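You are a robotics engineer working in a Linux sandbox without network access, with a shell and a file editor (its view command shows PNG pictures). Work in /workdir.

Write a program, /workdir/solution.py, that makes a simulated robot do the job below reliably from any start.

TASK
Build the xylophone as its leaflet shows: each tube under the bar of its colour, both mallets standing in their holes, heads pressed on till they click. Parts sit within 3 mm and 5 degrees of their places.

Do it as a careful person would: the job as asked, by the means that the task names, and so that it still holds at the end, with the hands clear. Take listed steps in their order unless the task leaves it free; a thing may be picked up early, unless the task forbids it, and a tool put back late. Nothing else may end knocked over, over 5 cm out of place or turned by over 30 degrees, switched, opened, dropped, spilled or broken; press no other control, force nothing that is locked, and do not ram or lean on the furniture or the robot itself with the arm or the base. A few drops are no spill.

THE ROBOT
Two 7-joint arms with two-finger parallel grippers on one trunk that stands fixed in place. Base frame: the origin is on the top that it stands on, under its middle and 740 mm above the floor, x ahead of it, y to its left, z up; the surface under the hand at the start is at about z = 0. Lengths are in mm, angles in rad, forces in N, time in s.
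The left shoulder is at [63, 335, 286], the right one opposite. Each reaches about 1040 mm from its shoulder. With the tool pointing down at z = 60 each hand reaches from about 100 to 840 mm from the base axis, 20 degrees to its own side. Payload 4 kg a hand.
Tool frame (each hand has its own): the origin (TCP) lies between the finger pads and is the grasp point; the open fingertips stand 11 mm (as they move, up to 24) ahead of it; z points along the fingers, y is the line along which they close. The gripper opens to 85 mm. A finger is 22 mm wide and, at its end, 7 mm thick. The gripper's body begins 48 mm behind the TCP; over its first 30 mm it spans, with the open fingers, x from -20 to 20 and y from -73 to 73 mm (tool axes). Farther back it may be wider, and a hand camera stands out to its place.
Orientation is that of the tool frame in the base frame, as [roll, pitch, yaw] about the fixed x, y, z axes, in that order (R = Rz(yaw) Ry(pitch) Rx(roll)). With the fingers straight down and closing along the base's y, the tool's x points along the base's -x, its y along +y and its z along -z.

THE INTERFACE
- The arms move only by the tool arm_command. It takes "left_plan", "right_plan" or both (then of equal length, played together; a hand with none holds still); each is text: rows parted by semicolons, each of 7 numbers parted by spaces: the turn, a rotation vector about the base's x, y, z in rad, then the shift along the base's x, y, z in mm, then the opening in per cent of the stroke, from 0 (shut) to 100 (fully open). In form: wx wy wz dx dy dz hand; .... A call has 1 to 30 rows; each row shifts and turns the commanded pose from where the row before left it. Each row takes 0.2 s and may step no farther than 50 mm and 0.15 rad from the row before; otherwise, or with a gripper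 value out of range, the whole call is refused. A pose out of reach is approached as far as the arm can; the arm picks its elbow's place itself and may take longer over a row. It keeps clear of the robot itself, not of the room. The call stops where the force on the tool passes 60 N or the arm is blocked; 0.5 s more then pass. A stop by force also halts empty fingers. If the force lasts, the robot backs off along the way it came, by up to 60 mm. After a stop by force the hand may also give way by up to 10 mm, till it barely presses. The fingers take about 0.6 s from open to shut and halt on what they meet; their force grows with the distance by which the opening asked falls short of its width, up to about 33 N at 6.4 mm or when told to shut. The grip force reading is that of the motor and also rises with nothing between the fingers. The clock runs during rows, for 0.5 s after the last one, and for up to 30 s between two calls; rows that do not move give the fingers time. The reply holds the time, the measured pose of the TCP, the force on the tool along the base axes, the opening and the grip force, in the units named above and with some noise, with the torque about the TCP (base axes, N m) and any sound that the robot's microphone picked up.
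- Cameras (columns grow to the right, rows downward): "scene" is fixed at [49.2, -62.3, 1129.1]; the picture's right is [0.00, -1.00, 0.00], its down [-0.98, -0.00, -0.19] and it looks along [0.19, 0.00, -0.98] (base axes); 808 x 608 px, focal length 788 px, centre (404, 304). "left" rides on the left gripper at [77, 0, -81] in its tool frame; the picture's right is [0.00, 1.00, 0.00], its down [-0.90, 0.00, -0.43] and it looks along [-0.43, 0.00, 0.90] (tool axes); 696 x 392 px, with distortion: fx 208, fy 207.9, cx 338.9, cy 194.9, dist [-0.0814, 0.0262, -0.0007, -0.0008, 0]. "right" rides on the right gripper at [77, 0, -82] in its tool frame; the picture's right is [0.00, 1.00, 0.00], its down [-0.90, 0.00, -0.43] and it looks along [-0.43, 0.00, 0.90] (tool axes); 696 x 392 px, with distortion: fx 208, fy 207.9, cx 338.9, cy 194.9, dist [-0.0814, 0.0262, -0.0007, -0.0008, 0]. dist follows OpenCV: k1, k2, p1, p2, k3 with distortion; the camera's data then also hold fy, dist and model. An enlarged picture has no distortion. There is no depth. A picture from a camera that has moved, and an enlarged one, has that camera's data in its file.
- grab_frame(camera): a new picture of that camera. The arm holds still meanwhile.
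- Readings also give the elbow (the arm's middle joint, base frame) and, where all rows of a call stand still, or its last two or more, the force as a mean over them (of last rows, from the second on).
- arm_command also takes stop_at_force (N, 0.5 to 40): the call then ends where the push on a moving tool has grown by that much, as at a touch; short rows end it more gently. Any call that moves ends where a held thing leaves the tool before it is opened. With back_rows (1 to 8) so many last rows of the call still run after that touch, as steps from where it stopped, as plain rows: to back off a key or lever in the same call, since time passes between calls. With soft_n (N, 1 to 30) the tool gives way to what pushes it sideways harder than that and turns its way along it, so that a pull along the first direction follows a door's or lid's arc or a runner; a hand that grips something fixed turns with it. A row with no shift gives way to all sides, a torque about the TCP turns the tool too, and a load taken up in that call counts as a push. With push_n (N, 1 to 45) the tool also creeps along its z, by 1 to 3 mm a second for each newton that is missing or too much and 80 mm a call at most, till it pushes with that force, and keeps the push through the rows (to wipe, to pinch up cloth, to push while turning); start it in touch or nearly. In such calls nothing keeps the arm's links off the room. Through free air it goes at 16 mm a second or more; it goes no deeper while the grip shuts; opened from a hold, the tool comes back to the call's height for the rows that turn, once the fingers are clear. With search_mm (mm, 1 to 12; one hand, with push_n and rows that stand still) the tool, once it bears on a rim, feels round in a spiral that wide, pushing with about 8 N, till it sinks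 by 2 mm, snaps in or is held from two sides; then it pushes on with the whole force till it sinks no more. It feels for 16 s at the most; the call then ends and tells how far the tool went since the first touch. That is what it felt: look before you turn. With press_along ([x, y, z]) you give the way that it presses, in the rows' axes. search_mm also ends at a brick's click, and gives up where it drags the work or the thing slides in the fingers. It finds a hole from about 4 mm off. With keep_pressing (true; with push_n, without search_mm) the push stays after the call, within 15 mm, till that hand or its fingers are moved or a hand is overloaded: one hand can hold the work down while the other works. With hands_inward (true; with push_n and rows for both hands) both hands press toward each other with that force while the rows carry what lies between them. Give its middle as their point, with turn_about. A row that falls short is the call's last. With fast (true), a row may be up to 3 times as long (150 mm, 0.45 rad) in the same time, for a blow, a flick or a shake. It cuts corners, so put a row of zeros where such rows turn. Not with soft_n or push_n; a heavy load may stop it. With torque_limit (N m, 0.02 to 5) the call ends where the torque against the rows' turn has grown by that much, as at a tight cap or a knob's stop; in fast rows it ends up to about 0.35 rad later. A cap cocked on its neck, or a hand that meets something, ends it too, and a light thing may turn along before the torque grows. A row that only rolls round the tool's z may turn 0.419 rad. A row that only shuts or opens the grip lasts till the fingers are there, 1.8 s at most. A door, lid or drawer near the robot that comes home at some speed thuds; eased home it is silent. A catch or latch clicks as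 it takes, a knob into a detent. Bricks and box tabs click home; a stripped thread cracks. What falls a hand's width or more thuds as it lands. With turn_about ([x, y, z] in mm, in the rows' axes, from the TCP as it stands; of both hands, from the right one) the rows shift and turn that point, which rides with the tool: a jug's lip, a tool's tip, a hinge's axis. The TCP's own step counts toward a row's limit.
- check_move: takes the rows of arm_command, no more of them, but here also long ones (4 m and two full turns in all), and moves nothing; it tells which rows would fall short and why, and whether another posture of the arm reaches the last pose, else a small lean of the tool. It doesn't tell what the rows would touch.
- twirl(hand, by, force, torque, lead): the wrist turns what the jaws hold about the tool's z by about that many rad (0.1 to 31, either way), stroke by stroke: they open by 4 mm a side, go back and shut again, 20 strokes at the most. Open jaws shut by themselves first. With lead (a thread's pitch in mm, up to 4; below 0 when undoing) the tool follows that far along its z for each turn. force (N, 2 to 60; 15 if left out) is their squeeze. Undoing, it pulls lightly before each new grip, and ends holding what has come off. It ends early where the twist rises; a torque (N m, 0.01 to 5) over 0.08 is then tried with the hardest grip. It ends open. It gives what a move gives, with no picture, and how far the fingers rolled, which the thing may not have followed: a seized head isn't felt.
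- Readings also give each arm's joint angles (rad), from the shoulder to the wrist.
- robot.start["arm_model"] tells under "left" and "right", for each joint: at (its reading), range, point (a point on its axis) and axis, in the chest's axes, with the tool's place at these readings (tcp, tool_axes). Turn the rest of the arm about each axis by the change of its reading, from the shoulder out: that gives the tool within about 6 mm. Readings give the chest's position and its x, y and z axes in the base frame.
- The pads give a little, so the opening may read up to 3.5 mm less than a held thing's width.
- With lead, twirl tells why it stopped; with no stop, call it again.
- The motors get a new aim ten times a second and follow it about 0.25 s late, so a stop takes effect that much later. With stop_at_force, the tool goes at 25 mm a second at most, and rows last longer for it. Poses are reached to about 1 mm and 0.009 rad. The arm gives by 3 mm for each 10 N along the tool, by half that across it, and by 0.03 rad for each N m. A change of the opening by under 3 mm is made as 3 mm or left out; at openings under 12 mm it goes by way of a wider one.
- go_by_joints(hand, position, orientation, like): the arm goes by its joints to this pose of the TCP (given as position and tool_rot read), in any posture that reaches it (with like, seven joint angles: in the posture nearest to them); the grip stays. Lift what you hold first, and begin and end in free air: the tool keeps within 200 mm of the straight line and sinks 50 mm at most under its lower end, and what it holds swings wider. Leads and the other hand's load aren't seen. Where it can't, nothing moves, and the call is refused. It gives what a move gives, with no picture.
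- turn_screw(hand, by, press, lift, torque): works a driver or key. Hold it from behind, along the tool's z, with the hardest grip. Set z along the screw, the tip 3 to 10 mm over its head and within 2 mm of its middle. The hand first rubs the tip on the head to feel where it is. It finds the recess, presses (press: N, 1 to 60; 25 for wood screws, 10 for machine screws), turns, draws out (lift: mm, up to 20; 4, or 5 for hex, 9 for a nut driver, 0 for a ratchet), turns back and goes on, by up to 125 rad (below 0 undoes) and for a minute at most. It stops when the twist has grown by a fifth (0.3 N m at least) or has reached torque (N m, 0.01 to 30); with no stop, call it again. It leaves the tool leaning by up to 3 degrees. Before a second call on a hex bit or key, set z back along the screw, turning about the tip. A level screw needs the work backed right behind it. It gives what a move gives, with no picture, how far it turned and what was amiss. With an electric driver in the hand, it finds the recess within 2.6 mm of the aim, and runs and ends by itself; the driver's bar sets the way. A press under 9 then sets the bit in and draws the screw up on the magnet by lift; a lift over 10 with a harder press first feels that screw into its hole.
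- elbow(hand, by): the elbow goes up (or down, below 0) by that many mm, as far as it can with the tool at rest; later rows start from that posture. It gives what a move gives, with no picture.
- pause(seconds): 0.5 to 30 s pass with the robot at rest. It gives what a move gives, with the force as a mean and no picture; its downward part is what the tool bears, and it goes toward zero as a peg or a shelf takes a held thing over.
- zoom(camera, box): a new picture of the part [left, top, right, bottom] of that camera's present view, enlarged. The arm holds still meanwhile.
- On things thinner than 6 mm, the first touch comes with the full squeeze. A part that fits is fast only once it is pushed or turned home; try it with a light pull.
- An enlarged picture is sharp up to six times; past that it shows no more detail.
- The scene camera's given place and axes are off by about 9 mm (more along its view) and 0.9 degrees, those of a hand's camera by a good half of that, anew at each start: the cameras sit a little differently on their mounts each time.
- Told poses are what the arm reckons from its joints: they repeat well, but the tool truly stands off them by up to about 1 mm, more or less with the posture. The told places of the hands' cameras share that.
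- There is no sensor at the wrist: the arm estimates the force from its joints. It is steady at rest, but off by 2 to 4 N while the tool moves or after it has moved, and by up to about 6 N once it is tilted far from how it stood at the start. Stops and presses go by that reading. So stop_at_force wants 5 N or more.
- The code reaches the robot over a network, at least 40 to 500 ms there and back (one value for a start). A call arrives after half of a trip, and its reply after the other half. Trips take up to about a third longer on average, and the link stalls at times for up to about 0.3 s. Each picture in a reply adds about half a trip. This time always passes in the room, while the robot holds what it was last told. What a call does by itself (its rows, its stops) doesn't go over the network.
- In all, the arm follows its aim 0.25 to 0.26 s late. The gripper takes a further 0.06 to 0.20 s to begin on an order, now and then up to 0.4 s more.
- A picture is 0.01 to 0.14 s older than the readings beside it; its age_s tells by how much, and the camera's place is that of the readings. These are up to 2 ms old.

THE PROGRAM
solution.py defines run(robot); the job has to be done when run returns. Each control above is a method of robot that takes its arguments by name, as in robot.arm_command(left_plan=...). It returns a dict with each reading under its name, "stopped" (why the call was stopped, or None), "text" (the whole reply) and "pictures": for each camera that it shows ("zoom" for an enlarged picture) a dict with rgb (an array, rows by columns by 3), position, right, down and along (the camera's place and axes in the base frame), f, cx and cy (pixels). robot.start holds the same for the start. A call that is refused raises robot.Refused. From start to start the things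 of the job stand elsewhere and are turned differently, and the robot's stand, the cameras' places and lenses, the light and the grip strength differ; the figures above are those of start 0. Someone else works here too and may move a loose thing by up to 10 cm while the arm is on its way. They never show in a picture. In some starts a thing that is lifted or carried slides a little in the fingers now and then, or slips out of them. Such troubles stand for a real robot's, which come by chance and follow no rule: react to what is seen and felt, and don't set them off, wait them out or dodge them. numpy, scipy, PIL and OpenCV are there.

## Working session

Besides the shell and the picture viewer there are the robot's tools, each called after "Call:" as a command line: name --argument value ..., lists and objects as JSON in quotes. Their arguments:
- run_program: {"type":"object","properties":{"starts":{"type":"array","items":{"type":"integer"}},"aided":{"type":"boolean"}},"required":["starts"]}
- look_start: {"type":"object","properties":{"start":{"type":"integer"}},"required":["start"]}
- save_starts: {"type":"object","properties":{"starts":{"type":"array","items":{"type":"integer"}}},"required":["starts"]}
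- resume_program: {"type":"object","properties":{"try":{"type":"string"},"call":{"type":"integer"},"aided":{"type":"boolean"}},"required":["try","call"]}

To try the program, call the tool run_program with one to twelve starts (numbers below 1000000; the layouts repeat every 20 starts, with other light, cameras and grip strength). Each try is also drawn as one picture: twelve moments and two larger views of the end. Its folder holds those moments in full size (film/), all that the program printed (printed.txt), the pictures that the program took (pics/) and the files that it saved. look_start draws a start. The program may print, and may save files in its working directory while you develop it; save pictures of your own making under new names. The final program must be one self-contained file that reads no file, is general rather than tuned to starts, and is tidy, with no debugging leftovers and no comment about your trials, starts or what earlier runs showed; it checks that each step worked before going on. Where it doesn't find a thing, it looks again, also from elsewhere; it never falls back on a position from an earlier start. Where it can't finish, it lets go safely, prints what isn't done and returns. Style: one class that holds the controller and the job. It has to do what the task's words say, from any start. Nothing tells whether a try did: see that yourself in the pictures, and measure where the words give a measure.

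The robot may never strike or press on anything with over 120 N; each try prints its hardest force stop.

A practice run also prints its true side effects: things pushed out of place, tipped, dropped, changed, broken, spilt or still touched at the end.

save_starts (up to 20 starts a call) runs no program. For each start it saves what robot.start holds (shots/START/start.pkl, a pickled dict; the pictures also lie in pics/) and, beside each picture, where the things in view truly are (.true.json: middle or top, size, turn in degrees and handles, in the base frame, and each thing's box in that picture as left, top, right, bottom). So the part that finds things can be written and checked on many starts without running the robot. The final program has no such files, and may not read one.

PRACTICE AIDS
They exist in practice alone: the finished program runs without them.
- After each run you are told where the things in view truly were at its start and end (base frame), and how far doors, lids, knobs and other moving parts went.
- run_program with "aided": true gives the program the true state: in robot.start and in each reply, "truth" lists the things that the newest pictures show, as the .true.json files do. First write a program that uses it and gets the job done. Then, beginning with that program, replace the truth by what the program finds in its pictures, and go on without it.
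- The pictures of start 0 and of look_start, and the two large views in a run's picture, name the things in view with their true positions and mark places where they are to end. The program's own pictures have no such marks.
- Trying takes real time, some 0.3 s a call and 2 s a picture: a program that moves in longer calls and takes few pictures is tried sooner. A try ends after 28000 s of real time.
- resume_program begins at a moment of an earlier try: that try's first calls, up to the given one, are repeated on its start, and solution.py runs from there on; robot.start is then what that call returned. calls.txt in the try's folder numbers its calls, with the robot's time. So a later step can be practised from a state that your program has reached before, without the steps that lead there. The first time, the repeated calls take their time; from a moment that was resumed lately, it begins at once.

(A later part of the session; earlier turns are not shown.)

```bash
cd /workdir && ls && wc -l src/*.py && cat src/f_job.py
```

```text
ba0.pkl
build.sh
col.py
collect.py
dev.py
ed.py
harness.py
lg.sh
lib.py
mont.py
o1.txt
o2.txt
old
p1.py
p2.py
p3.py
p4.py
p5.py
pics
rect.py
runs
rv.py
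shots
sm.sh
solution.py
src
start0
t1.py
t10.py
t11.py
t12.py
t13.py
t14.py
t15.py
t16.py
t17.py
t18.py
t19.py
t2.py
t3.py
t4.py
t5.py
t6.py
t7.py
t8.py
t9.py
truth.py
v
view.py
vw.py
  205 src/a_geometry.py
  131 src/b_models.py
  220 src/c_vision.py
   32 src/d_map.py
  158 src/d_search.py
  165 src/e_paths.py
  825 src/f_job.py
 1736 total


# ---------------------------------------------------------------- the job

SURE = 0.72          # agreement from which a thing counts as seen
OVERVIEW = 120.0     # height over a grip from which its surroundings are looked at
GUARD = 8.0          # force at which a careful move ends
AWKWARD = 5.0        # cost of a plan from which a change of grip is considered
SETBACKS = 8         # how often the work on one part may go wrong
ELSEWHERE = (-70, 110, 0)
WORKPLACE = (400, 560)  # how far from the frame, in x and y, the job's own things may be
LEAN = 2.2           # how far a mallet's head may stand off its place
PRESSES = (12, 17, 22, 27, 32, 38)
PECKS = ((0, 0), (0, 0), (0, 1.5), (0, -1.5), (2, 0), (-2, 0), (4, 0), (-4, 0))


class XylophoneBuilder:
    """Drives the two arms, keeps what is known of the table, and builds the xylophone."""

    def __init__(self, robot):
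        self.robot, self.state = robot, dict(robot.start)
        self.arms = {hand: read_arm(robot.start, hand) for hand in HANDS}
        self.lenses = {hand: read_lens(robot.start["pictures"][hand], self.tool(hand))
                       for hand in HANDS}
        self.aims = {hand: self.tool(hand) for hand in HANDS}
        self.openings = dict.fromkeys(HANDS, STROKE)
        self.hand = HANDS[0]
        self.steps = kit()
        self.parts = [part for step in self.steps for part in step]
        self.frame = self.leaflet = self.rest = self.held = self.part = self.trying = None
        self.frame_moved = self.clicked = False
        self.places = []

    # ------------------------------------------------------------ moving

    def reading(self, name):
        return np.array(self.state[f"{self.hand}_{name}"])

    def tool(self, hand=None):
        hand = hand or self.hand
        turn = Rotation.from_euler("xyz", self.state[f"{hand}_tool_rot"]).as_rotvec()
        return pose(self.state[f"{hand}_position"], turn)

    def play(self, poses, stride=46.0, **options):
        """Lead the working hand through poses; False if something stopped it."""
        rows = plan_rows([self.aims[self.hand], *poses], self.openings[self.hand], stride)
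        for first in range(0, len(rows), 30):
            plan = {f"{self.hand}_plan": "; ".join(rows[first:first + 30])}
            self.state.update(self.robot.arm_command(**plan, **options))
            self.aims[self.hand] = self.tool()
            self.clicked |= "heard: snap" in self.state["text"]
            self.check_hold()
            if self.state["stopped"]:
                return False
        lag = difference(poses[-1], self.tool())
        if "push_n" not in options:
            self.aims[self.hand] = nudged(poses[-1], lag * (0.3 if np.linalg.norm(lag[3:]) < 6 else 1))
        return np.linalg.norm(lag[3:]) < (2.5 if options else 6) and np.linalg.norm(lag[:3]) < 0.05

    def check_hold(self):
        if self.held and not -4 < self.reading("finger_gap") - self.held.part.model.width < 5:
            part, self.held = self.held.part, None
            part.pose, part.last_seen = None, self.reading("position") * (1, 1, 0)
            raise RuntimeError(f"the {part.name} slipped out")

    def move(self, *poses, stride=46.0):
        """Go through poses in free air."""
        arrived = self.play([*poses, poses[-1]], stride)
        if not arrived and (self.state["stopped"] or not self.play(poses[-1:] * 2, stride)):
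            raise RuntimeError(f"the {self.hand} hand did not get there")

    def feel(self, *poses, stride=5.0, force=GUARD):
        """Go slowly through poses; False if the hand touched something on the way."""
        return self.play(poses, stride, stop_at_force=force)

    def settle(self, target, tolerance=0.7):
        """Go to a nearby pose and correct until the held part's feet are in place."""
        feet = apply(inverse(self.held.grip), self.held.part.model.feet)
        for _ in range(4):
            self.move(target, stride=20)
            if np.linalg.norm(apply(target - self.tool(), feet)[:, :2], axis=1).max() < tolerance:
                return

    def set_opening(self, gap):
        self.openings[self.hand] = gap
        self.play([self.aims[self.hand]])

    def go_by_joints(self, target):
        angles = posture(self.arms[self.hand], target)
        self.state.update(self.robot.go_by_joints(
            hand=self.hand, position=target[:3, 3].tolist(),
            orientation=Rotation.from_matrix(target[:3, :3]).as_euler("xyz").tolist(),
            like=None if angles is None else angles.tolist()))
        self.aims[self.hand] = target
        self.check_hold()

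    def travel(self, target):
        """Go to a far pose, over everything that stands on the way."""
        arm = self.arms[self.hand]
        angles = posture(arm, target)
        if angles is None:
            raise RuntimeError(f"out of the {self.hand} hand's reach")
        wrist_turn = (self.reading("joint angles")[6] - angles[6]) * arm.axes[0, 2]
        way = sweep(arm.points[1], self.tool(), target, wrist_turn)
        body = hand_points(round(max(float(self.reading("finger_gap")), self.openings[self.hand])))
        if self.held:
            solids = placed_solids(self.held.part.model, inverse(self.held.grip))
            body = np.vstack([body, skin(solids, 12)])
        heights = np.maximum(self.heights(MARGINS[-1], wall=False), self.unknown_heights())
        way = [pose((min(0, self.wall() - apply(tool, body)[:, 0].max()), 0, 0)) @ tool for tool in way]
        lifts = [max(0, 25 - headroom(heights, apply(tool, body))) for tool in way]
        way = [raised(tool, lift) for tool, lift in zip(way, maximum_filter1d(lifts, 3))]
        plan = "; ".join(plan_rows([self.tool(), *way, target], STROKE, stride=1e3, turn=3))
        if f"{self.hand} hand would fall short" in self.robot.check_move(**{f"{self.hand}_plan": plan}):
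            top = max(tool[2, 3] for tool in way) + 60
            self.move(raised(self.tool(), top - self.tool()[2, 3]))
            self.go_by_joints(raised(target, top - target[2, 3]))
            way = []
        self.move(*way, target)

    def parking(self):
        side = np.sign(self.arms[self.hand].points[1, 1])
        return downward((150, side * 650, 400), side * 1.3)

    def use(self, hand):
        """Make a hand the working one, with the other out of its way."""
        if hand != self.hand:
            self.travel(self.parking())
            self.hand = hand

    # ------------------------------------------------------------ what stands where

    def wall(self):
        if self.leaflet is None:
            return 1000.0
        return apply(self.leaflet, LEAFLET.solids[0].points)[:, 0].max() + 10

    def heights(self, margin=0, without=None, loose=True, wall=True):
        """The height map of all that is known, but for one part and the one in the hand."""
        solids = [lathe((40, 0), (40, 345), count=12)]
        solids += [lathe((56, 0), (56, 345), count=16) + arm.points[0] * (1, 1, 0)
                   for arm in self.arms.values()]
        if wall:
            solids.append(block((self.wall(), 1050), (-1200, 1000), (0, 1000)))
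        if self.leaflet is not None:
            solids += [apply(self.leaflet, step) for step in LEAFLET_STEPS]
        for model, placed in ((FRAME, self.frame), (REST, self.rest)):
            if placed is not None and (loose or model is FRAME):
                solids += placed_solids(model, placed)
        for part in self.parts:
            carried = self.held and part is self.held.part
            if part.pose is not None and part is not without and not carried and (loose or part.seated):
                solids += placed_solids(part.model, part.pose)
        return height_map(solids, margin)

    def maps(self, part):
        """The height maps on which the grips on a part are checked, from tight to roomy."""
        return [self.heights(margin, without=part) - (0 if margin else 1) for margin in MARGINS]

    def unknown_heights(self):
        """How high things may stand that are not on the map, as those of the neighbouring places."""
        if self.frame is None:
            return 90.0
        sides = [apply(pose(self.frame[:3, 3]), block((60, 700), (side * WORKPLACE[1] - side * 40, side * 1200),
                                                      (0, 270))) for side in (-1, 1)]
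        return np.maximum(height_map(sides), 90)

    def seat(self, part):
        return self.frame @ part.seat

    def shift_frame(self, frame):
        for part in self.parts:
            if part.seated:
                part.pose = frame @ inverse(self.frame) @ part.pose
        self.frame = frame

    # ------------------------------------------------------------ looking

    def photo(self, points):
        """An enlarged picture of the working hand's camera that shows these points."""
        lens = self.lenses[self.hand]
        reply = self.robot.zoom(camera=self.hand, box=zoom_box(lens, self.tool(), points))
        return make_view(reply["pictures"]["zoom"], lens, float(self.reading("finger_gap")))

    def survey(self, shift=(0, 0, 0)):
        """Pictures of the whole table, from both hands."""
        views = []
        for hand in sorted(HANDS, key=lambda hand: hand != self.hand):
            self.use(hand)
            self.set_opening(STROKE)
            outer, inner = (380, 60) if hand == "left" else (-620, -280)
            for x, y, pitch in ((330, outer, -12), (400, outer, 15), (400, inner, 15), (330, inner, -12)):
                self.travel(downward(np.add((x, y, 390), shift), 0, pitch * DEG))
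                views.append(self.photo(apply(self.tool(), block((-140, 260), (-380, 380), (400,)))))
        return views

    def find_frame(self, views):
        """Find the frame by its rings; False if no picture shows it."""
        best, known = (0.6, None), self.frame
        model = frame_under([bar for bar in self.steps[1] if bar.seated])
        for view in views:
            tried = []
            for guess in frame_guesses(view):
                if any(np.abs(guess - other).max() < 12 and guess[:2, 0] @ other[:2, 0] > 0.99
                       for other in tried):
                    continue
                tried.append(guess)
                self.shift_frame(guess)
                heights = self.heights(loose=False, wall=False)
                frame = fit([view], model, guess, (0.01, 0.01, 0.1, 15, 15, 8), 10, heights)
                score, share = agreement(view, model, frame, heights)
                if share > 0.25:
                    best = max(best, (score, frame), key=lambda found: found[0])
        if best[1] is not None or known is not None:
            self.shift_frame(known if best[1] is None else levelled(best[1]))
        else:
            self.frame = None
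        return best[1] is not None

    def find_leaflet(self, views):
        heights = height_map(placed_solids(FRAME, self.frame))
        foot = pose(self.frame[:3, 3])
        views = [view for view in views if contour(view, LEAFLET, foot @ pose((140, 0, 0))).share > 0.15]
        found = [fit(views, LEAFLET, foot @ pose((x, y, 0)), (1e-4, 1e-4, 0.1, 50, 50, 0.1), 40, heights)
                 for x in (110, 150, 190) for y in (-60, 0, 60)]
        self.leaflet = max(found, key=lambda leaflet: sum(
            np.prod(agreement(view, LEAFLET, leaflet, heights)) for view in views))

    def find_parts(self, views):
        """Take up the places of all the loose parts that the pictures show, and list those."""
        heights = self.heights(loose=False, wall=False)
        waiting = [part for part in self.parts if not part.seated
                   and (part.pose is None or at_rest(part.model, part.pose))]
        models = {id(part.model): part.model for part in waiting}.values()
        found = [(score, share, model, placed) for model in models for view in views
                 for score, share, placed in sightings(view, model, heights)
                 if share > (0.85 if model.kind == "stick" else 0.55) and self.within_bounds(placed)]
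        seen = []
        for score, _, model, placed in sorted(found, key=lambda item: -item[0] * min(item[1], 0.9)):
            def distance(part):
                if part.pose is None:
                    return 150
                return np.linalg.norm((middle_of(part.model, part.pose) - middle_of(model, placed))[:2])

            twins = [part for part in waiting if part.model is model]
            if not twins or any(distance(part) < 20 for part in seen):
                continue
            part = min(twins, key=distance)
            if score > (SURE if part.pose is None else SURE - 0.1 if distance(part) < 12 else SURE + 0.1):
                part.pose, part.last_seen = placed, middle_of(model, placed)
                waiting.remove(part)
                seen.append(part)
        self.find_rest()
        return seen

    def within_bounds(self, placed):
        return (np.abs(placed - self.frame)[:2, 3] < WORKPLACE).all()

    def find_fallen(self, part, views):
        """Take up the pose of a lost part if the pictures show it fallen over or lying on something."""
        def new(placed):
            return all(np.linalg.norm(middle_of(part.model, placed) - middle_of(other.model, other.pose)) > 11
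                       for other in self.parts if other is not part and other.pose is not None)

        found = [(score - 0.1 * (placed[2, 2] < -0.5), on_table(part.model, placed))
                 for score, share, placed in tumbles(views, part.model, self.heights(loose=False, wall=False))
                 if share > 0.5 and new(placed) and self.within_bounds(placed)]
        score, placed = max(found, key=lambda item: item[0], default=(0, None))
        if score > 0.55 and not at_rest(part.model, placed):
            part.pose, part.last_seen = placed, middle_of(part.model, placed)

    def find_rest(self):
        """The rest lies under the two sticks as long as they lie side by side."""
        sticks = [part.pose for part in self.steps[2]
                  if part.pose is not None and at_rest(part.model, part.pose)]
        if len(sticks) == 2 and sticks[0][:3, 2] @ sticks[1][:3, 2] > 0.99:
            first, second = (apply(stick, (0, 0, STICK_LENGTH / 2)) for stick in sticks)
            x, y, _ = sticks[0][:3, 2] + sticks[1][:3, 2]
            if abs(np.linalg.norm(first - second) - 48) < 6:
                self.rest = pose((first + second) / 2 * (1, 1, 0), np.arctan2(y, x) * UP)
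< truncated lines 341-565 >
...hout its neighbours."""
        near = self.neighbours(middle_of(part.model, part.pose), 170)[1:]
        if not self.supposing(near, None, lambda: self.roomy(part)):
            return None
        return next(filter(self.roomy, near), None)

    def roomy(self, part):
        plan = self.plan(part)
        return bool(plan) and plan.cost < CROWDING_COSTS[1]

    def ease(self, part):
        """The cost of the best grip on a part, wherever it is to go."""
        maps = self.maps(part)
        best = np.inf
        for grip in grips(part.model):
            if grip.cost < best:
                takes = self.ways_to_take(part, part.pose, grip.pose, maps)
                for arm in self.arms.values():
                    take = takes and cheapest(arm, takes, OVERVIEW)
                    best = min(best, grip.cost + take.cost) if take else best
        return best

    def choose(self, waiting):
        """The part to handle next: one that is due, or one that is in the way."""
        waiting = sorted(waiting, key=lambda part: part.setbacks)
        for part in filter(self.roomy, waiting):
            return self.trapped_by(part) or part
        for part in chain(filter(None, map(self.blocked_by, waiting)), filter(self.plan, waiting)):
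            return part
        raise RuntimeError(f"there is no grip on the {waiting[0].name}")

    # ------------------------------------------------------------ taking

    def confirm(self, part, view=None):
        """Measure a resting part's place anew."""
        view = view or self.photo(np.vstack(placed_solids(part.model, part.pose)))
        heights = self.heights(without=part, loose=False, wall=False)
        loose = 1e-4 if at_rest(part.model, part.pose) else 0.01
        placed = fit([view], part.model, part.pose, (loose, loose, 0.03, 3, 3, 0.05 + 40 * loose), 4, heights,
                     pose(middle_of(part.model, part.pose)))
        score, share = agreement(view, part.model, placed, heights)
        if score > 0.55:
            part.pose = on_table(part.model, placed)
        elif share > 0.1:
            part.pose = None
            raise RuntimeError(f"the {part.name} is not where it was")

    def hover(self, part):
        """Go over a part and look at it and its surroundings, until the plan for it holds."""
        for crowded in (0, 1.5, 1.5, 1.5):
            plan = self.plan(part)
            if not plan:
                break
            self.use(plan.hand)
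            self.trying = Record(hand=self.hand, tool=plan.take.tool)
            self.openings[self.hand] = STROKE
            self.travel(raised(plan.take.tool, OVERVIEW))
            view = self.photo(circle(120, middle_of(part.model, part.pose)))
            grip = inverse(part.pose) @ plan.take.tool
            if part not in self.find_parts([view]):
                self.confirm(part, view)
            maps = self.maps(part)
            for tool in (part.pose @ spin @ grip for spin in spins(part.model)):
                if alike(tool, plan.take.tool, 20, 0.13) and crowding(
                        maps, tool, [plan.take.gap, part.model.width]) <= max(plan.take.room, crowded):
                    plan.take.tool = tool
                    return plan
        raise RuntimeError(f"there is no grip on the {part.name}")

    def take(self, part):
        """Pick a part up, with looks at it from close by and just before the fingers shut."""
        plan = self.hover(part)
        grip = inverse(part.pose) @ plan.take.tool
        self.openings[self.hand] = plan.take.gap
        self.move(raised(plan.take.tool, OVERVIEW), raised(plan.take.tool, 30), stride=30)
        try:
            self.confirm(part)
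            tool = part.pose @ grip
            if not self.feel(raised(tool, 20), tool):
                raise RuntimeError(f"the fingers touched something beside the {part.name}")
            self.confirm(part)
            self.set_opening(0)
            self.held = Record(part=part, grip=centred(part.model, inverse(part.pose) @ self.tool()))
            self.check_hold()
        except RuntimeError:
            self.let_go(plan.take.gap)
            raise
        self.move(raised(self.tool(), 40), stride=15)
        return plan

    def let_go(self, gap):
        """Open the fingers and draw the hand up."""
        self.held = None
        self.set_opening(gap)
        self.move(raised(self.tool(), 25), stride=10)
        self.move(raised(self.tool(), 70), stride=30)

    def measure_grip(self, view):
        """Find how the part sits between the fingers, in case it has slid."""
        model = self.held.part.model
        axes = view.tool @ pose((0, 0, finger_tip(model.width) - 6))
        guess = view.tool @ inverse(self.held.grip)
        found = [(fit([view], model, guess, (0.01, 1e-4, 0.01, 0.02, 0.7, 0.02), 2, axes=axes), 0.0)]
        for tilt in (0, 0.12, -0.12, 0.25, -0.25):
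            slid = axes @ pose(turn=(0, tilt, 0)) @ inverse(axes) @ guess
            found.append((fit([view], model, slid, (0.01, 0.06, 0.01, 2, 0.7, 2), 8, axes=axes),
                          0.4 * abs(tilt) + (0.08 if model.kind in ("tube", "head") else -0.02)))
        scores = [agreement(view, model, placed)[0] - doubt for placed, doubt in found]
        if max(scores) < 0.33:
            raise RuntimeError(f"the {self.held.part.name} is not seen between the fingers")
        self.held.grip = inverse(found[np.argmax(scores)][0]) @ view.tool

    # ------------------------------------------------------------ seating

    def carry(self, part, goals, height):
        """Bring the held part over the best of its goals."""
        ways = self.ways_to_leave(part, self.held.grip, self.maps(part), goals)
        leave = cheapest(self.arms[self.hand], ways, height)
        if not leave:
            raise RuntimeError(f"there is no room to set the {part.name} down")
        self.trying = Record(hand=self.hand, tool=leave.tool)
        self.travel(raised(leave.tool, height))
        return leave

    def aim(self, part, spin):
        """Look at the held part and its seat: the tool's poses at the seat's mouth and in the seat."""
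        placed = self.tool() @ inverse(self.held.grip)
        body = circle(15, 40 * UP) if part.model.kind == "stick" else part.model.solids[0].points
        view = self.photo(np.vstack([apply(placed, body), circle(15, placed[:3, 3]),
                                     circle(35, self.seat(part)[:3, 3] + part.depth * UP)]))
        self.measure_grip(view)
        if part.base:
            frame = self.frame if self.follow_stick(part.base, view) else None
        else:
            frame = self.follow_frame(view)
        if frame is None:
            self.frame_moved = True
            raise RuntimeError("the frame is not where it was")
        home = frame @ part.seat @ spin @ self.held.grip
        return pose(self.lean(part) + part.depth * UP) @ home, home

    def follow_stick(self, stick, view):
        """Bring a standing stick's pose up to date; False if the picture does not bear it out."""
        view, heights = self.past_load(view), self.heights(without=stick, wall=False)
        placed = fit([view], stick.model, stick.pose, (0.02, 0.02, 1e-4, 0.3, 0.3, 0.1), 4, heights,
                     pose(apply(self.seat(stick), (0, 0, HOLE_DEPTH / 2))))
        if agreement(view, stick.model, placed, heights)[0] < 0.4:
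            return False
        stick.pose = placed
        return True

    def lean(self, part):
        """How far the tip of the stick that is to bear a part leans out of the upright."""
        if not part.base:
            return np.zeros(3)
        return apply(part.base.pose - self.seat(part.base), (0, 0, STICK_LENGTH))

    def enter(self, part, mouth, drop):
        """Lower the held part from over its seat's mouth; False if it does not go in."""
        def depth():
            return mouth[2, 3] - self.tool()[2, 3]

        self.settle(raised(mouth, 4))
        self.feel(raised(mouth, -7), stride=2)
        if depth() < part.model.entry or part.base:
            return depth() > part.model.entry
        way = part.depth - drop - 0.5
        self.feel(raised(self.aims[self.hand], depth() - way), force=1.5 * GUARD)
        if depth() < 0.6 * way or part.model.kind != "bar":
            return depth() > 0.6 * way
        grip = self.held.grip
        self.measure_grip(self.photo(placed_solids(part.model, self.tool() @ inverse(grip))[0]))
        return alike(grip, self.held.grip, 6, 0.05)

    def press(self, home):
        """Push the held head down its stick, harder each time until it clicks, and stand it upright."""
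        def upright(depth):
            return raised(home, self.tool()[2, 3] - home[2, 3] - depth)

        self.settle(upright(0))
        for force in PRESSES:
            self.feel(upright(24), stride=2, force=force)
            if self.clicked:
                self.feel(upright(24), stride=2, force=max(force, PRESSES[2]))
                break
        self.settle(upright(-0.5))
        return self.clicked

    def stand_upright(self, head):
        """Let go of a head that is on its stick, and set the mallet straight if it leans."""
        grip, gap = self.held.grip, head.model.width + 12
        home = self.tool()
        for _ in range(3):
            self.let_go(gap)
            seat = self.seat(head)
            view = self.photo(circle(70, middle_of(head.model, seat)))
            placed = fit([view], head.model, seat, (0.02, 0.02, 1e-4, 0.3, 0.3, 0.3), 8, None,
                         pose(apply(self.seat(head.base), (0, 0, HOLE_DEPTH / 2))))
            if agreement(view, head.model, placed)[0] < 0.4:
                raise RuntimeError("the mallet is not seen standing")
            lean = (placed - seat)[:3, 3] * (1, 1, 0)
            if np.linalg.norm(lean) < LEAN:
                return
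            self.feel(raised(pose(lean) @ home, 30), pose(lean) @ home, stride=10)
            self.set_opening(0)
            self.held = Record(part=head, grip=grip)
            self.check_hold()
            home = pose(-0.3 * lean) @ home
            self.settle(home)
        self.let_go(gap)

    def insert(self, part):
        """Carry the held part to its seat, lower it in, let go and check that it sits."""
        for _ in range(2):
            grip = self.held.grip
            leave = self.carry(part, [self.seat(part)], part.depth + 55)
            mouth, home = self.aim(part, leave.spin)
            if alike(grip, self.held.grip, 2.5, 0.04):
                break
        self.clicked = False
        for along, aside in PECKS:
            self.move(raised(mouth, 30 if part.base else 18), stride=20)
            mouth, home = self.aim(part, leave.spin)
            across = unit(mouth[:3, 1] * (1, 1, 0))
            if self.enter(part, pose(along * np.cross(across, UP) + aside * across) @ mouth, leave.drop):
                break
            self.move(raised(self.tool(), mouth[2, 3] + 8 - self.tool()[2, 3]), stride=10)
        else:
            raise RuntimeError(f"the {part.name} does not go in")
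        part.last_seen = self.seat(part)[:3, 3]
        if part.base:
            if not self.press(home) and self.tool()[2, 3] > home[2, 3] + 2:
                self.let_go(part.model.width + 12)
                part.pose = raised(self.seat(part), part.depth / 2)
                raise RuntimeError(f"the {part.name} does not click")
            part.pose, part.seated = self.seat(part), True
            self.stand_upright(part)
            return
        self.let_go(part.model.width + 6)
        part.pose = self.seat(part)
        view = self.photo(np.vstack([circle(70, middle_of(part.model, part.pose)),
                                     *placed_solids(part.model, part.pose)]))
        self.follow_frame(view)
        part.pose = None
        if not self.sits(part, [view]):
            raise RuntimeError(f"the {part.name} does not sit")

    def set_aside(self, part, places):
        """Set the held part down on the table."""
        leave = self.carry(part, places, 45)
        self.feel(raised(leave.tool, 20), raised(leave.tool, -3))
        part.pose, part.last_seen = leave.goal, middle_of(part.model, leave.goal)
        self.let_go(part.model.width + 12)

    # ------------------------------------------------------------ the whole

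    def unfold(self):
        """Bring both arms from their starting postures to the sides."""
        for self.hand in HANDS:
            x, y, _ = self.reading("position")
            self.move(pose((min(x, 420), y, 410) - self.reading("position")) @ self.tool())
        for self.hand in HANDS:
            self.go_by_joints(self.parking())
        self.hand = HANDS[0]

    def advance(self, waiting):
        """Do the next thing that the job needs."""
        self.trying = None
        lost = [part for part in self.parts if part.pose is None
                and (part.setbacks < 2 or part in waiting)]
        if self.frame_moved:
            self.look_for_frame()
            if self.held:
                self.insert(self.held.part)
        elif self.held:
            self.set_aside(self.held.part, self.spare_places(self.held.part))
        elif lost:
            self.part = lost[0]
            self.look_for(self.part)
        else:
            self.part = waiting[0]
            self.part = self.choose(waiting)
            goal = self.take(self.part).leave.goal
            if alike(goal, self.seat(self.part), 10):
                self.insert(self.part)
            else:
                self.part.setbacks += 1
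                self.set_aside(self.part, [goal])

    def put_down(self):
        """Lower what the hand still holds until it rests, and let go."""
        if self.held:
            self.feel(raised(self.tool(), -self.tool()[2, 3]))
            self.let_go(STROKE)

    def attempt(self, action, *arguments):
        """Do something; False, with a word on why, if it went wrong."""
        try:
            action(*arguments)
        except (RuntimeError, self.robot.Refused) as trouble:
            print(f"Setback: {trouble}.")
            return False
        return True

    def build(self):
        ready = any(self.attempt(self.unfold) and self.attempt(self.look_around) for _ in range(2))
        while ready and self.due() and all(part.setbacks < SETBACKS for part in self.parts):
            if not self.attempt(self.advance, self.due()):
                self.part.setbacks += 1
                if self.trying and self.part.pose is not None:
                    self.part.failures.append(self.trying)
        if self.held:
            self.attempt(self.set_aside, self.held.part, self.spare_places(self.held.part))
        self.attempt(self.put_down)
        self.attempt(self.travel, self.parking())
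        missing = [part.name for part in self.parts if not part.seated]
        print(f"Not in place: {', '.join(missing)}." if missing else "The xylophone is built.")


def run(robot):
    XylophoneBuilder(robot).build()
```

```bash
cd /workdir && sed -n 235,470p src/f_job.py
```

```text
        found = [(score, share, model, placed) for model in models for view in views
                 for score, share, placed in sightings(view, model, heights)
                 if share > (0.85 if model.kind == "stick" else 0.55) and self.within_bounds(placed)]
        seen = []
        for score, _, model, placed in sorted(found, key=lambda item: -item[0] * min(item[1], 0.9)):
            def distance(part):
                if part.pose is None:
                    return 150
                return np.linalg.norm((middle_of(part.model, part.pose) - middle_of(model, placed))[:2])

            twins = [part for part in waiting if part.model is model]
            if not twins or any(distance(part) < 20 for part in seen):
                continue
            part = min(twins, key=distance)
            if score > (SURE if part.pose is None else SURE - 0.1 if distance(part) < 12 else SURE + 0.1):
                part.pose, part.last_seen = placed, middle_of(model, placed)
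                waiting.remove(part)
                seen.append(part)
        self.find_rest()
        return seen

    def within_bounds(self, placed):
        return (np.abs(placed - self.frame)[:2, 3] < WORKPLACE).all()

    def find_fallen(self, part, views):
        """Take up the pose of a lost part if the pictures show it fallen over or lying on something."""
        def new(placed):
            return all(np.linalg.norm(middle_of(part.model, placed) - middle_of(other.model, other.pose)) > 11
                       for other in self.parts if other is not part and other.pose is not None)

        found = [(score - 0.1 * (placed[2, 2] < -0.5), on_table(part.model, placed))
                 for score, share, placed in tumbles(views, part.model, self.heights(loose=False, wall=False))
                 if share > 0.5 and new(placed) and self.within_bounds(placed)]
        score, placed = max(found, key=lambda item: item[0], default=(0, None))
        if score > 0.55 and not at_rest(part.model, placed):
            part.pose, part.last_seen = placed, middle_of(part.model, placed)

    def find_rest(self):
        """The rest lies under the two sticks as long as they lie side by side."""
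        sticks = [part.pose for part in self.steps[2]
                  if part.pose is not None and at_rest(part.model, part.pose)]
        if len(sticks) == 2 and sticks[0][:3, 2] @ sticks[1][:3, 2] > 0.99:
            first, second = (apply(stick, (0, 0, STICK_LENGTH / 2)) for stick in sticks)
            x, y, _ = sticks[0][:3, 2] + sticks[1][:3, 2]
            if abs(np.linalg.norm(first - second) - 48) < 6:
                self.rest = pose((first + second) / 2 * (1, 1, 0), np.arctan2(y, x) * UP)

    def lookouts(self, hand, point, distance, yaws, slant):
        """For each yaw that allows it, a tool pose from which the camera looks down at a point."""
        arm, lens = self.arms[hand], self.lenses[hand]
        maps = [np.maximum(self.heights(25), self.unknown_heights())]
        x, y, _ = point - arm.points[1]
        for yaw in np.arctan2(y, x) + np.array(yaws):
            options = []
            for lean, side in [(0, 0), *product((0.35, 0.7), np.arange(0, 360, 45) * DEG)]:
                tool = pose(point, lean * np.array([np.cos(side), np.sin(side), 0])) @ downward((0, 0, 0), yaw)
                tool = tool @ pose(-lens.mount[:3, 3] - distance * unit(np.array([-slant, 0, 1])))
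                options.append(Record(tool=tool, cost=lean + crowding(maps, tool, [STROKE])))
            best = cheapest(arm, options, 0)
            if best:
                yield best.tool

    def calibrate(self):
        """Find how the working hand's camera sits on its mount, from three views of the frame."""
        lens, views, frames = self.lenses[self.hand], [], []
        top = apply(self.frame, block((-75, 75), (-145, 145), (PLATE_TOP,)))
        for tool in list(self.lookouts(self.hand, top.mean(axis=0), 260, (-1.3, 0.1, 1.5), 0.15)):
            self.travel(tool)
            view = self.photo(top)
            frame = self.frame
            for reach in (16, 4):
                frame = fit([view], FRAME, frame, (0.04, 0.04, 0.04, 12, 12, 12), reach)
            if agreement(view, FRAME, frame)[0] > SURE:
                views.append(view)
                frames.append(frame)
        if len(views) > 1:
            lens.correction, error = mount_correction(views, frames)
            lens.sure = error < 1.5
            views[-1].camera = views[-1].told @ lens.correction
            self.shift_frame(fit(views[-1:], FRAME, self.frame, (1e-4, 1e-4, 0.03, 16, 16, 0.1), 16))

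    def past_load(self, view):
        """The view without what the part in the hand hides."""
        if not self.held:
            return view
        return masked(view, placed_solids(self.held.part.model, view.tool @ inverse(self.held.grip)))

    def follow_frame(self, view):
        """The frame's pose in a picture, or None; the more of it shows, the more its known pose follows."""
        view, heights = self.past_load(view), self.heights(wall=False)
        frame = fit([view], FRAME, self.frame, (1e-4, 1e-4, 0.001, 0.4, 0.4, 0.3), 4, heights)
        score, share = agreement(view, FRAME, frame, heights)
        if share and score < 0.5:
            return None
        self.shift_frame(levelled(nudged(self.frame, share * difference(self.frame, frame))))
        return frame

    def look_around(self):
        """The first look: the frame, the leaflet, the cameras' mounts and the parts."""
        views = self.survey()
        for lens in self.lenses.values():
            lens.cast = colour_cast([view for view in views if view.lens is lens])
        if not self.find_frame(views) and not self.find_frame(self.survey(ELSEWHERE)):
            raise RuntimeError("the frame is not in sight")
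        self.find_leaflet(views)
        for hand in sorted(HANDS, key=lambda hand: hand != self.hand):
            self.use(hand)
            self.calibrate()
        for view in views:
            view.camera = view.told @ view.lens.correction
        self.find_leaflet(views)
        self.places = [(part.model, part.pose) for part in self.find_parts(views)]

    def searches(self, point):
        """Pictures from several sides of a point, and then of one spot after another round the frame."""
        spots = [self.frame[:3, 3] + (x, y, 0) for x in (-190, 130) for y in (-400, -135, 135, 400)]
        if point is not None:
            spots = [point] + sorted(spots, key=lambda spot: np.linalg.norm(spot - point))
        for spot in spots:
            hands = [self.hand] + [hand for hand in HANDS if hand != self.hand and not self.held]
            tools = {hand: list(self.lookouts(hand, spot, 330, (0, 2, -2), 0.36)) for hand in hands}
            self.use(max(hands, key=lambda hand: len(tools[hand])))
            views = []
            for tool in tools[self.hand]:
                if self.attempt(self.travel, tool):
                    views.append(self.past_load(self.photo(circle(200, spot))))
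            if views:
                yield views

    def look_for_frame(self):
        if not any(map(self.find_frame, self.searches(apply(self.frame, (0, 0, PLATE_TOP))))):
            raise RuntimeError("the frame is not in sight")
        self.frame_moved = False

    def look_for(self, part):
        self.set_opening(STROKE)
        for views in self.searches(part.last_seen):
            if self.sits(part, views):
                return
            self.find_parts(views)
            self.find_fallen(part, views)
            if part.pose is not None:
                return
        raise RuntimeError(f"the {part.name} is not in sight")

    def sits(self, part, views):
        """Whether pictures show a part in its seat; it then counts as seated."""
        seat, heights = self.seat(part), self.heights(without=part, wall=False)
        placed = fit(views, part.model, seat, (0.02, 0.02, 0.005, 0.4, 0.4, 4), 4, heights,
                     pose(apply(seat, (0, 0, part.depth / 2))))
        score, share = support(views, part.model, placed, heights)
        if score > 0.55 and share > 0.3 and not part.base:
            part.seated = abs(placed[2, 3] - seat[2, 3]) < 3
            part.pose = seat if part.seated else placed if len(views) > 1 else None
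        return part.seated

    # ------------------------------------------------------------ planning

    def due(self):
        """The parts of the leaflet's first unfinished step that are not yet seated."""
        waiting = ([part for part in step if not part.seated] for step in self.steps)
        return next(filter(None, waiting), [])

    def spare_places(self, part, on_end=False):
        """Poses in which a part can be set aside, where parts were at first."""
        heights, places = self.heights(12, without=part), []
        for model, placed in self.places:
            middle = middle_of(model, placed) * (1, 1, 0)
            if part.model.kind in ("tube", "head"):
                x, y, _ = np.abs(apply(inverse(self.frame), middle))
                if x > 170 or y > 200:
                    places.append(pose(middle))
            elif model.kind == part.model.kind and (on_end or model.length >= part.model.length):
                places.append(placed)
        if on_end:
            places = [pose(part.model.length / 2 * UP) @ placed @ pose(turn=(0, side * 90 * DEG, 0))
                      for placed in places for side in (-1, 1)]
        body = skin([piece.points for piece in part.model.solids], 8)
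        floor = 21 if part.model.kind == "stick" else 0
        return [placed for placed in places if height_under(heights, apply(placed, body)).max() <= floor]

    def ways_to_take(self, part, placed, grip, maps):
        options, width = [], part.model.width
        roll = 0.14 if at_rest(part.model, placed) else 0.55
        for spin in spins(part.model):
            tool = placed @ spin @ grip
            if tool[2, 2] < -0.45 and abs(tool[2, 1]) < roll:
                room, gap = min((crowding(maps, tool, [width + extra, width]) + price, width + extra)
                                for extra, price in ((20, 0), (12, 0.3), (7, 0.9)))
                eye = apply(raised(tool, 30), self.lenses[self.hand].mount[:3, 3])
                hidden = not in_sight(maps[0], apply(tool, [(0, 0, finger_tip(width) - 12)]), eye)[0]
                options.append(Record(tool=tool, gap=gap, room=room, cost=room + 2.0 * hidden
                                      + 3 * max(abs(tool[2, 1]) - 0.14, 0) + mistrust(part, tool)))
        return options

    def ways_to_leave(self, part, grip, maps, goals):
        options, width = [], part.model.width
        for goal, spin in product(goals, spins(part.model)[::1 if len(goals) == 1 else 3]):
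            tool = goal @ spin @ grip
            if tool[2, 2] < 0.05:
                drops = part.model.drops if alike(goal, self.seat(part), 1) else (0,)
                cost, drop = min((crowding(maps, raised(tool, drop), [width + 6, width]) + 0.12 * drop, drop)
                                 for drop in drops)
                options.append(Record(tool=tool, goal=goal, spin=spin, drop=drop, cost=cost + mistrust(part, tool)))
        return options

    def plan_for(self, part, placed, goals, limit=np.inf):
        """The cheapest hand and grip that take a part from a pose and bring it to a goal, or None."""
        maps = self.maps(part)
        best = None
        for grip in grips(part.model):
            if grip.cost >= limit:
                break
            takes = self.ways_to_take(part, placed, grip.pose, maps)
            if all(np.isinf(option.cost) for option in takes):
                continue
            leaves = self.ways_to_leave(part, grip.pose, maps, goals)
            for hand in HANDS:
                take = self.lenses[hand].sure and cheapest(self.arms[hand], takes, OVERVIEW)
                leave = take and cheapest(self.arms[hand], leaves, part.depth + 60)
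                if leave:
                    cost = (grip.cost + take.cost + leave.cost + (hand != self.hand)
                            + sum(failure.hand == hand for failure in part.failures))
                    if cost < limit:
                        best, limit = Record(hand=hand, take=take, leave=leave, cost=cost), cost
        return best

    def plan(self, part):
        """How to seat a part, or to set it aside if it is not due or gives a better grip then."""
        due, seat = part in self.due(), self.seat(part)
        direct = self.plan_for(part, part.pose, [seat]) if due else None
        if direct and direct.cost < AWKWARD:
            return direct
        overturned = part.model.kind == "bar" and part.pose[2, 2] < -0.5
        places = [placed for placed in self.spare_places(part, on_end=overturned)
                  if not alike(placed, part.pose, 8, 1)]
```

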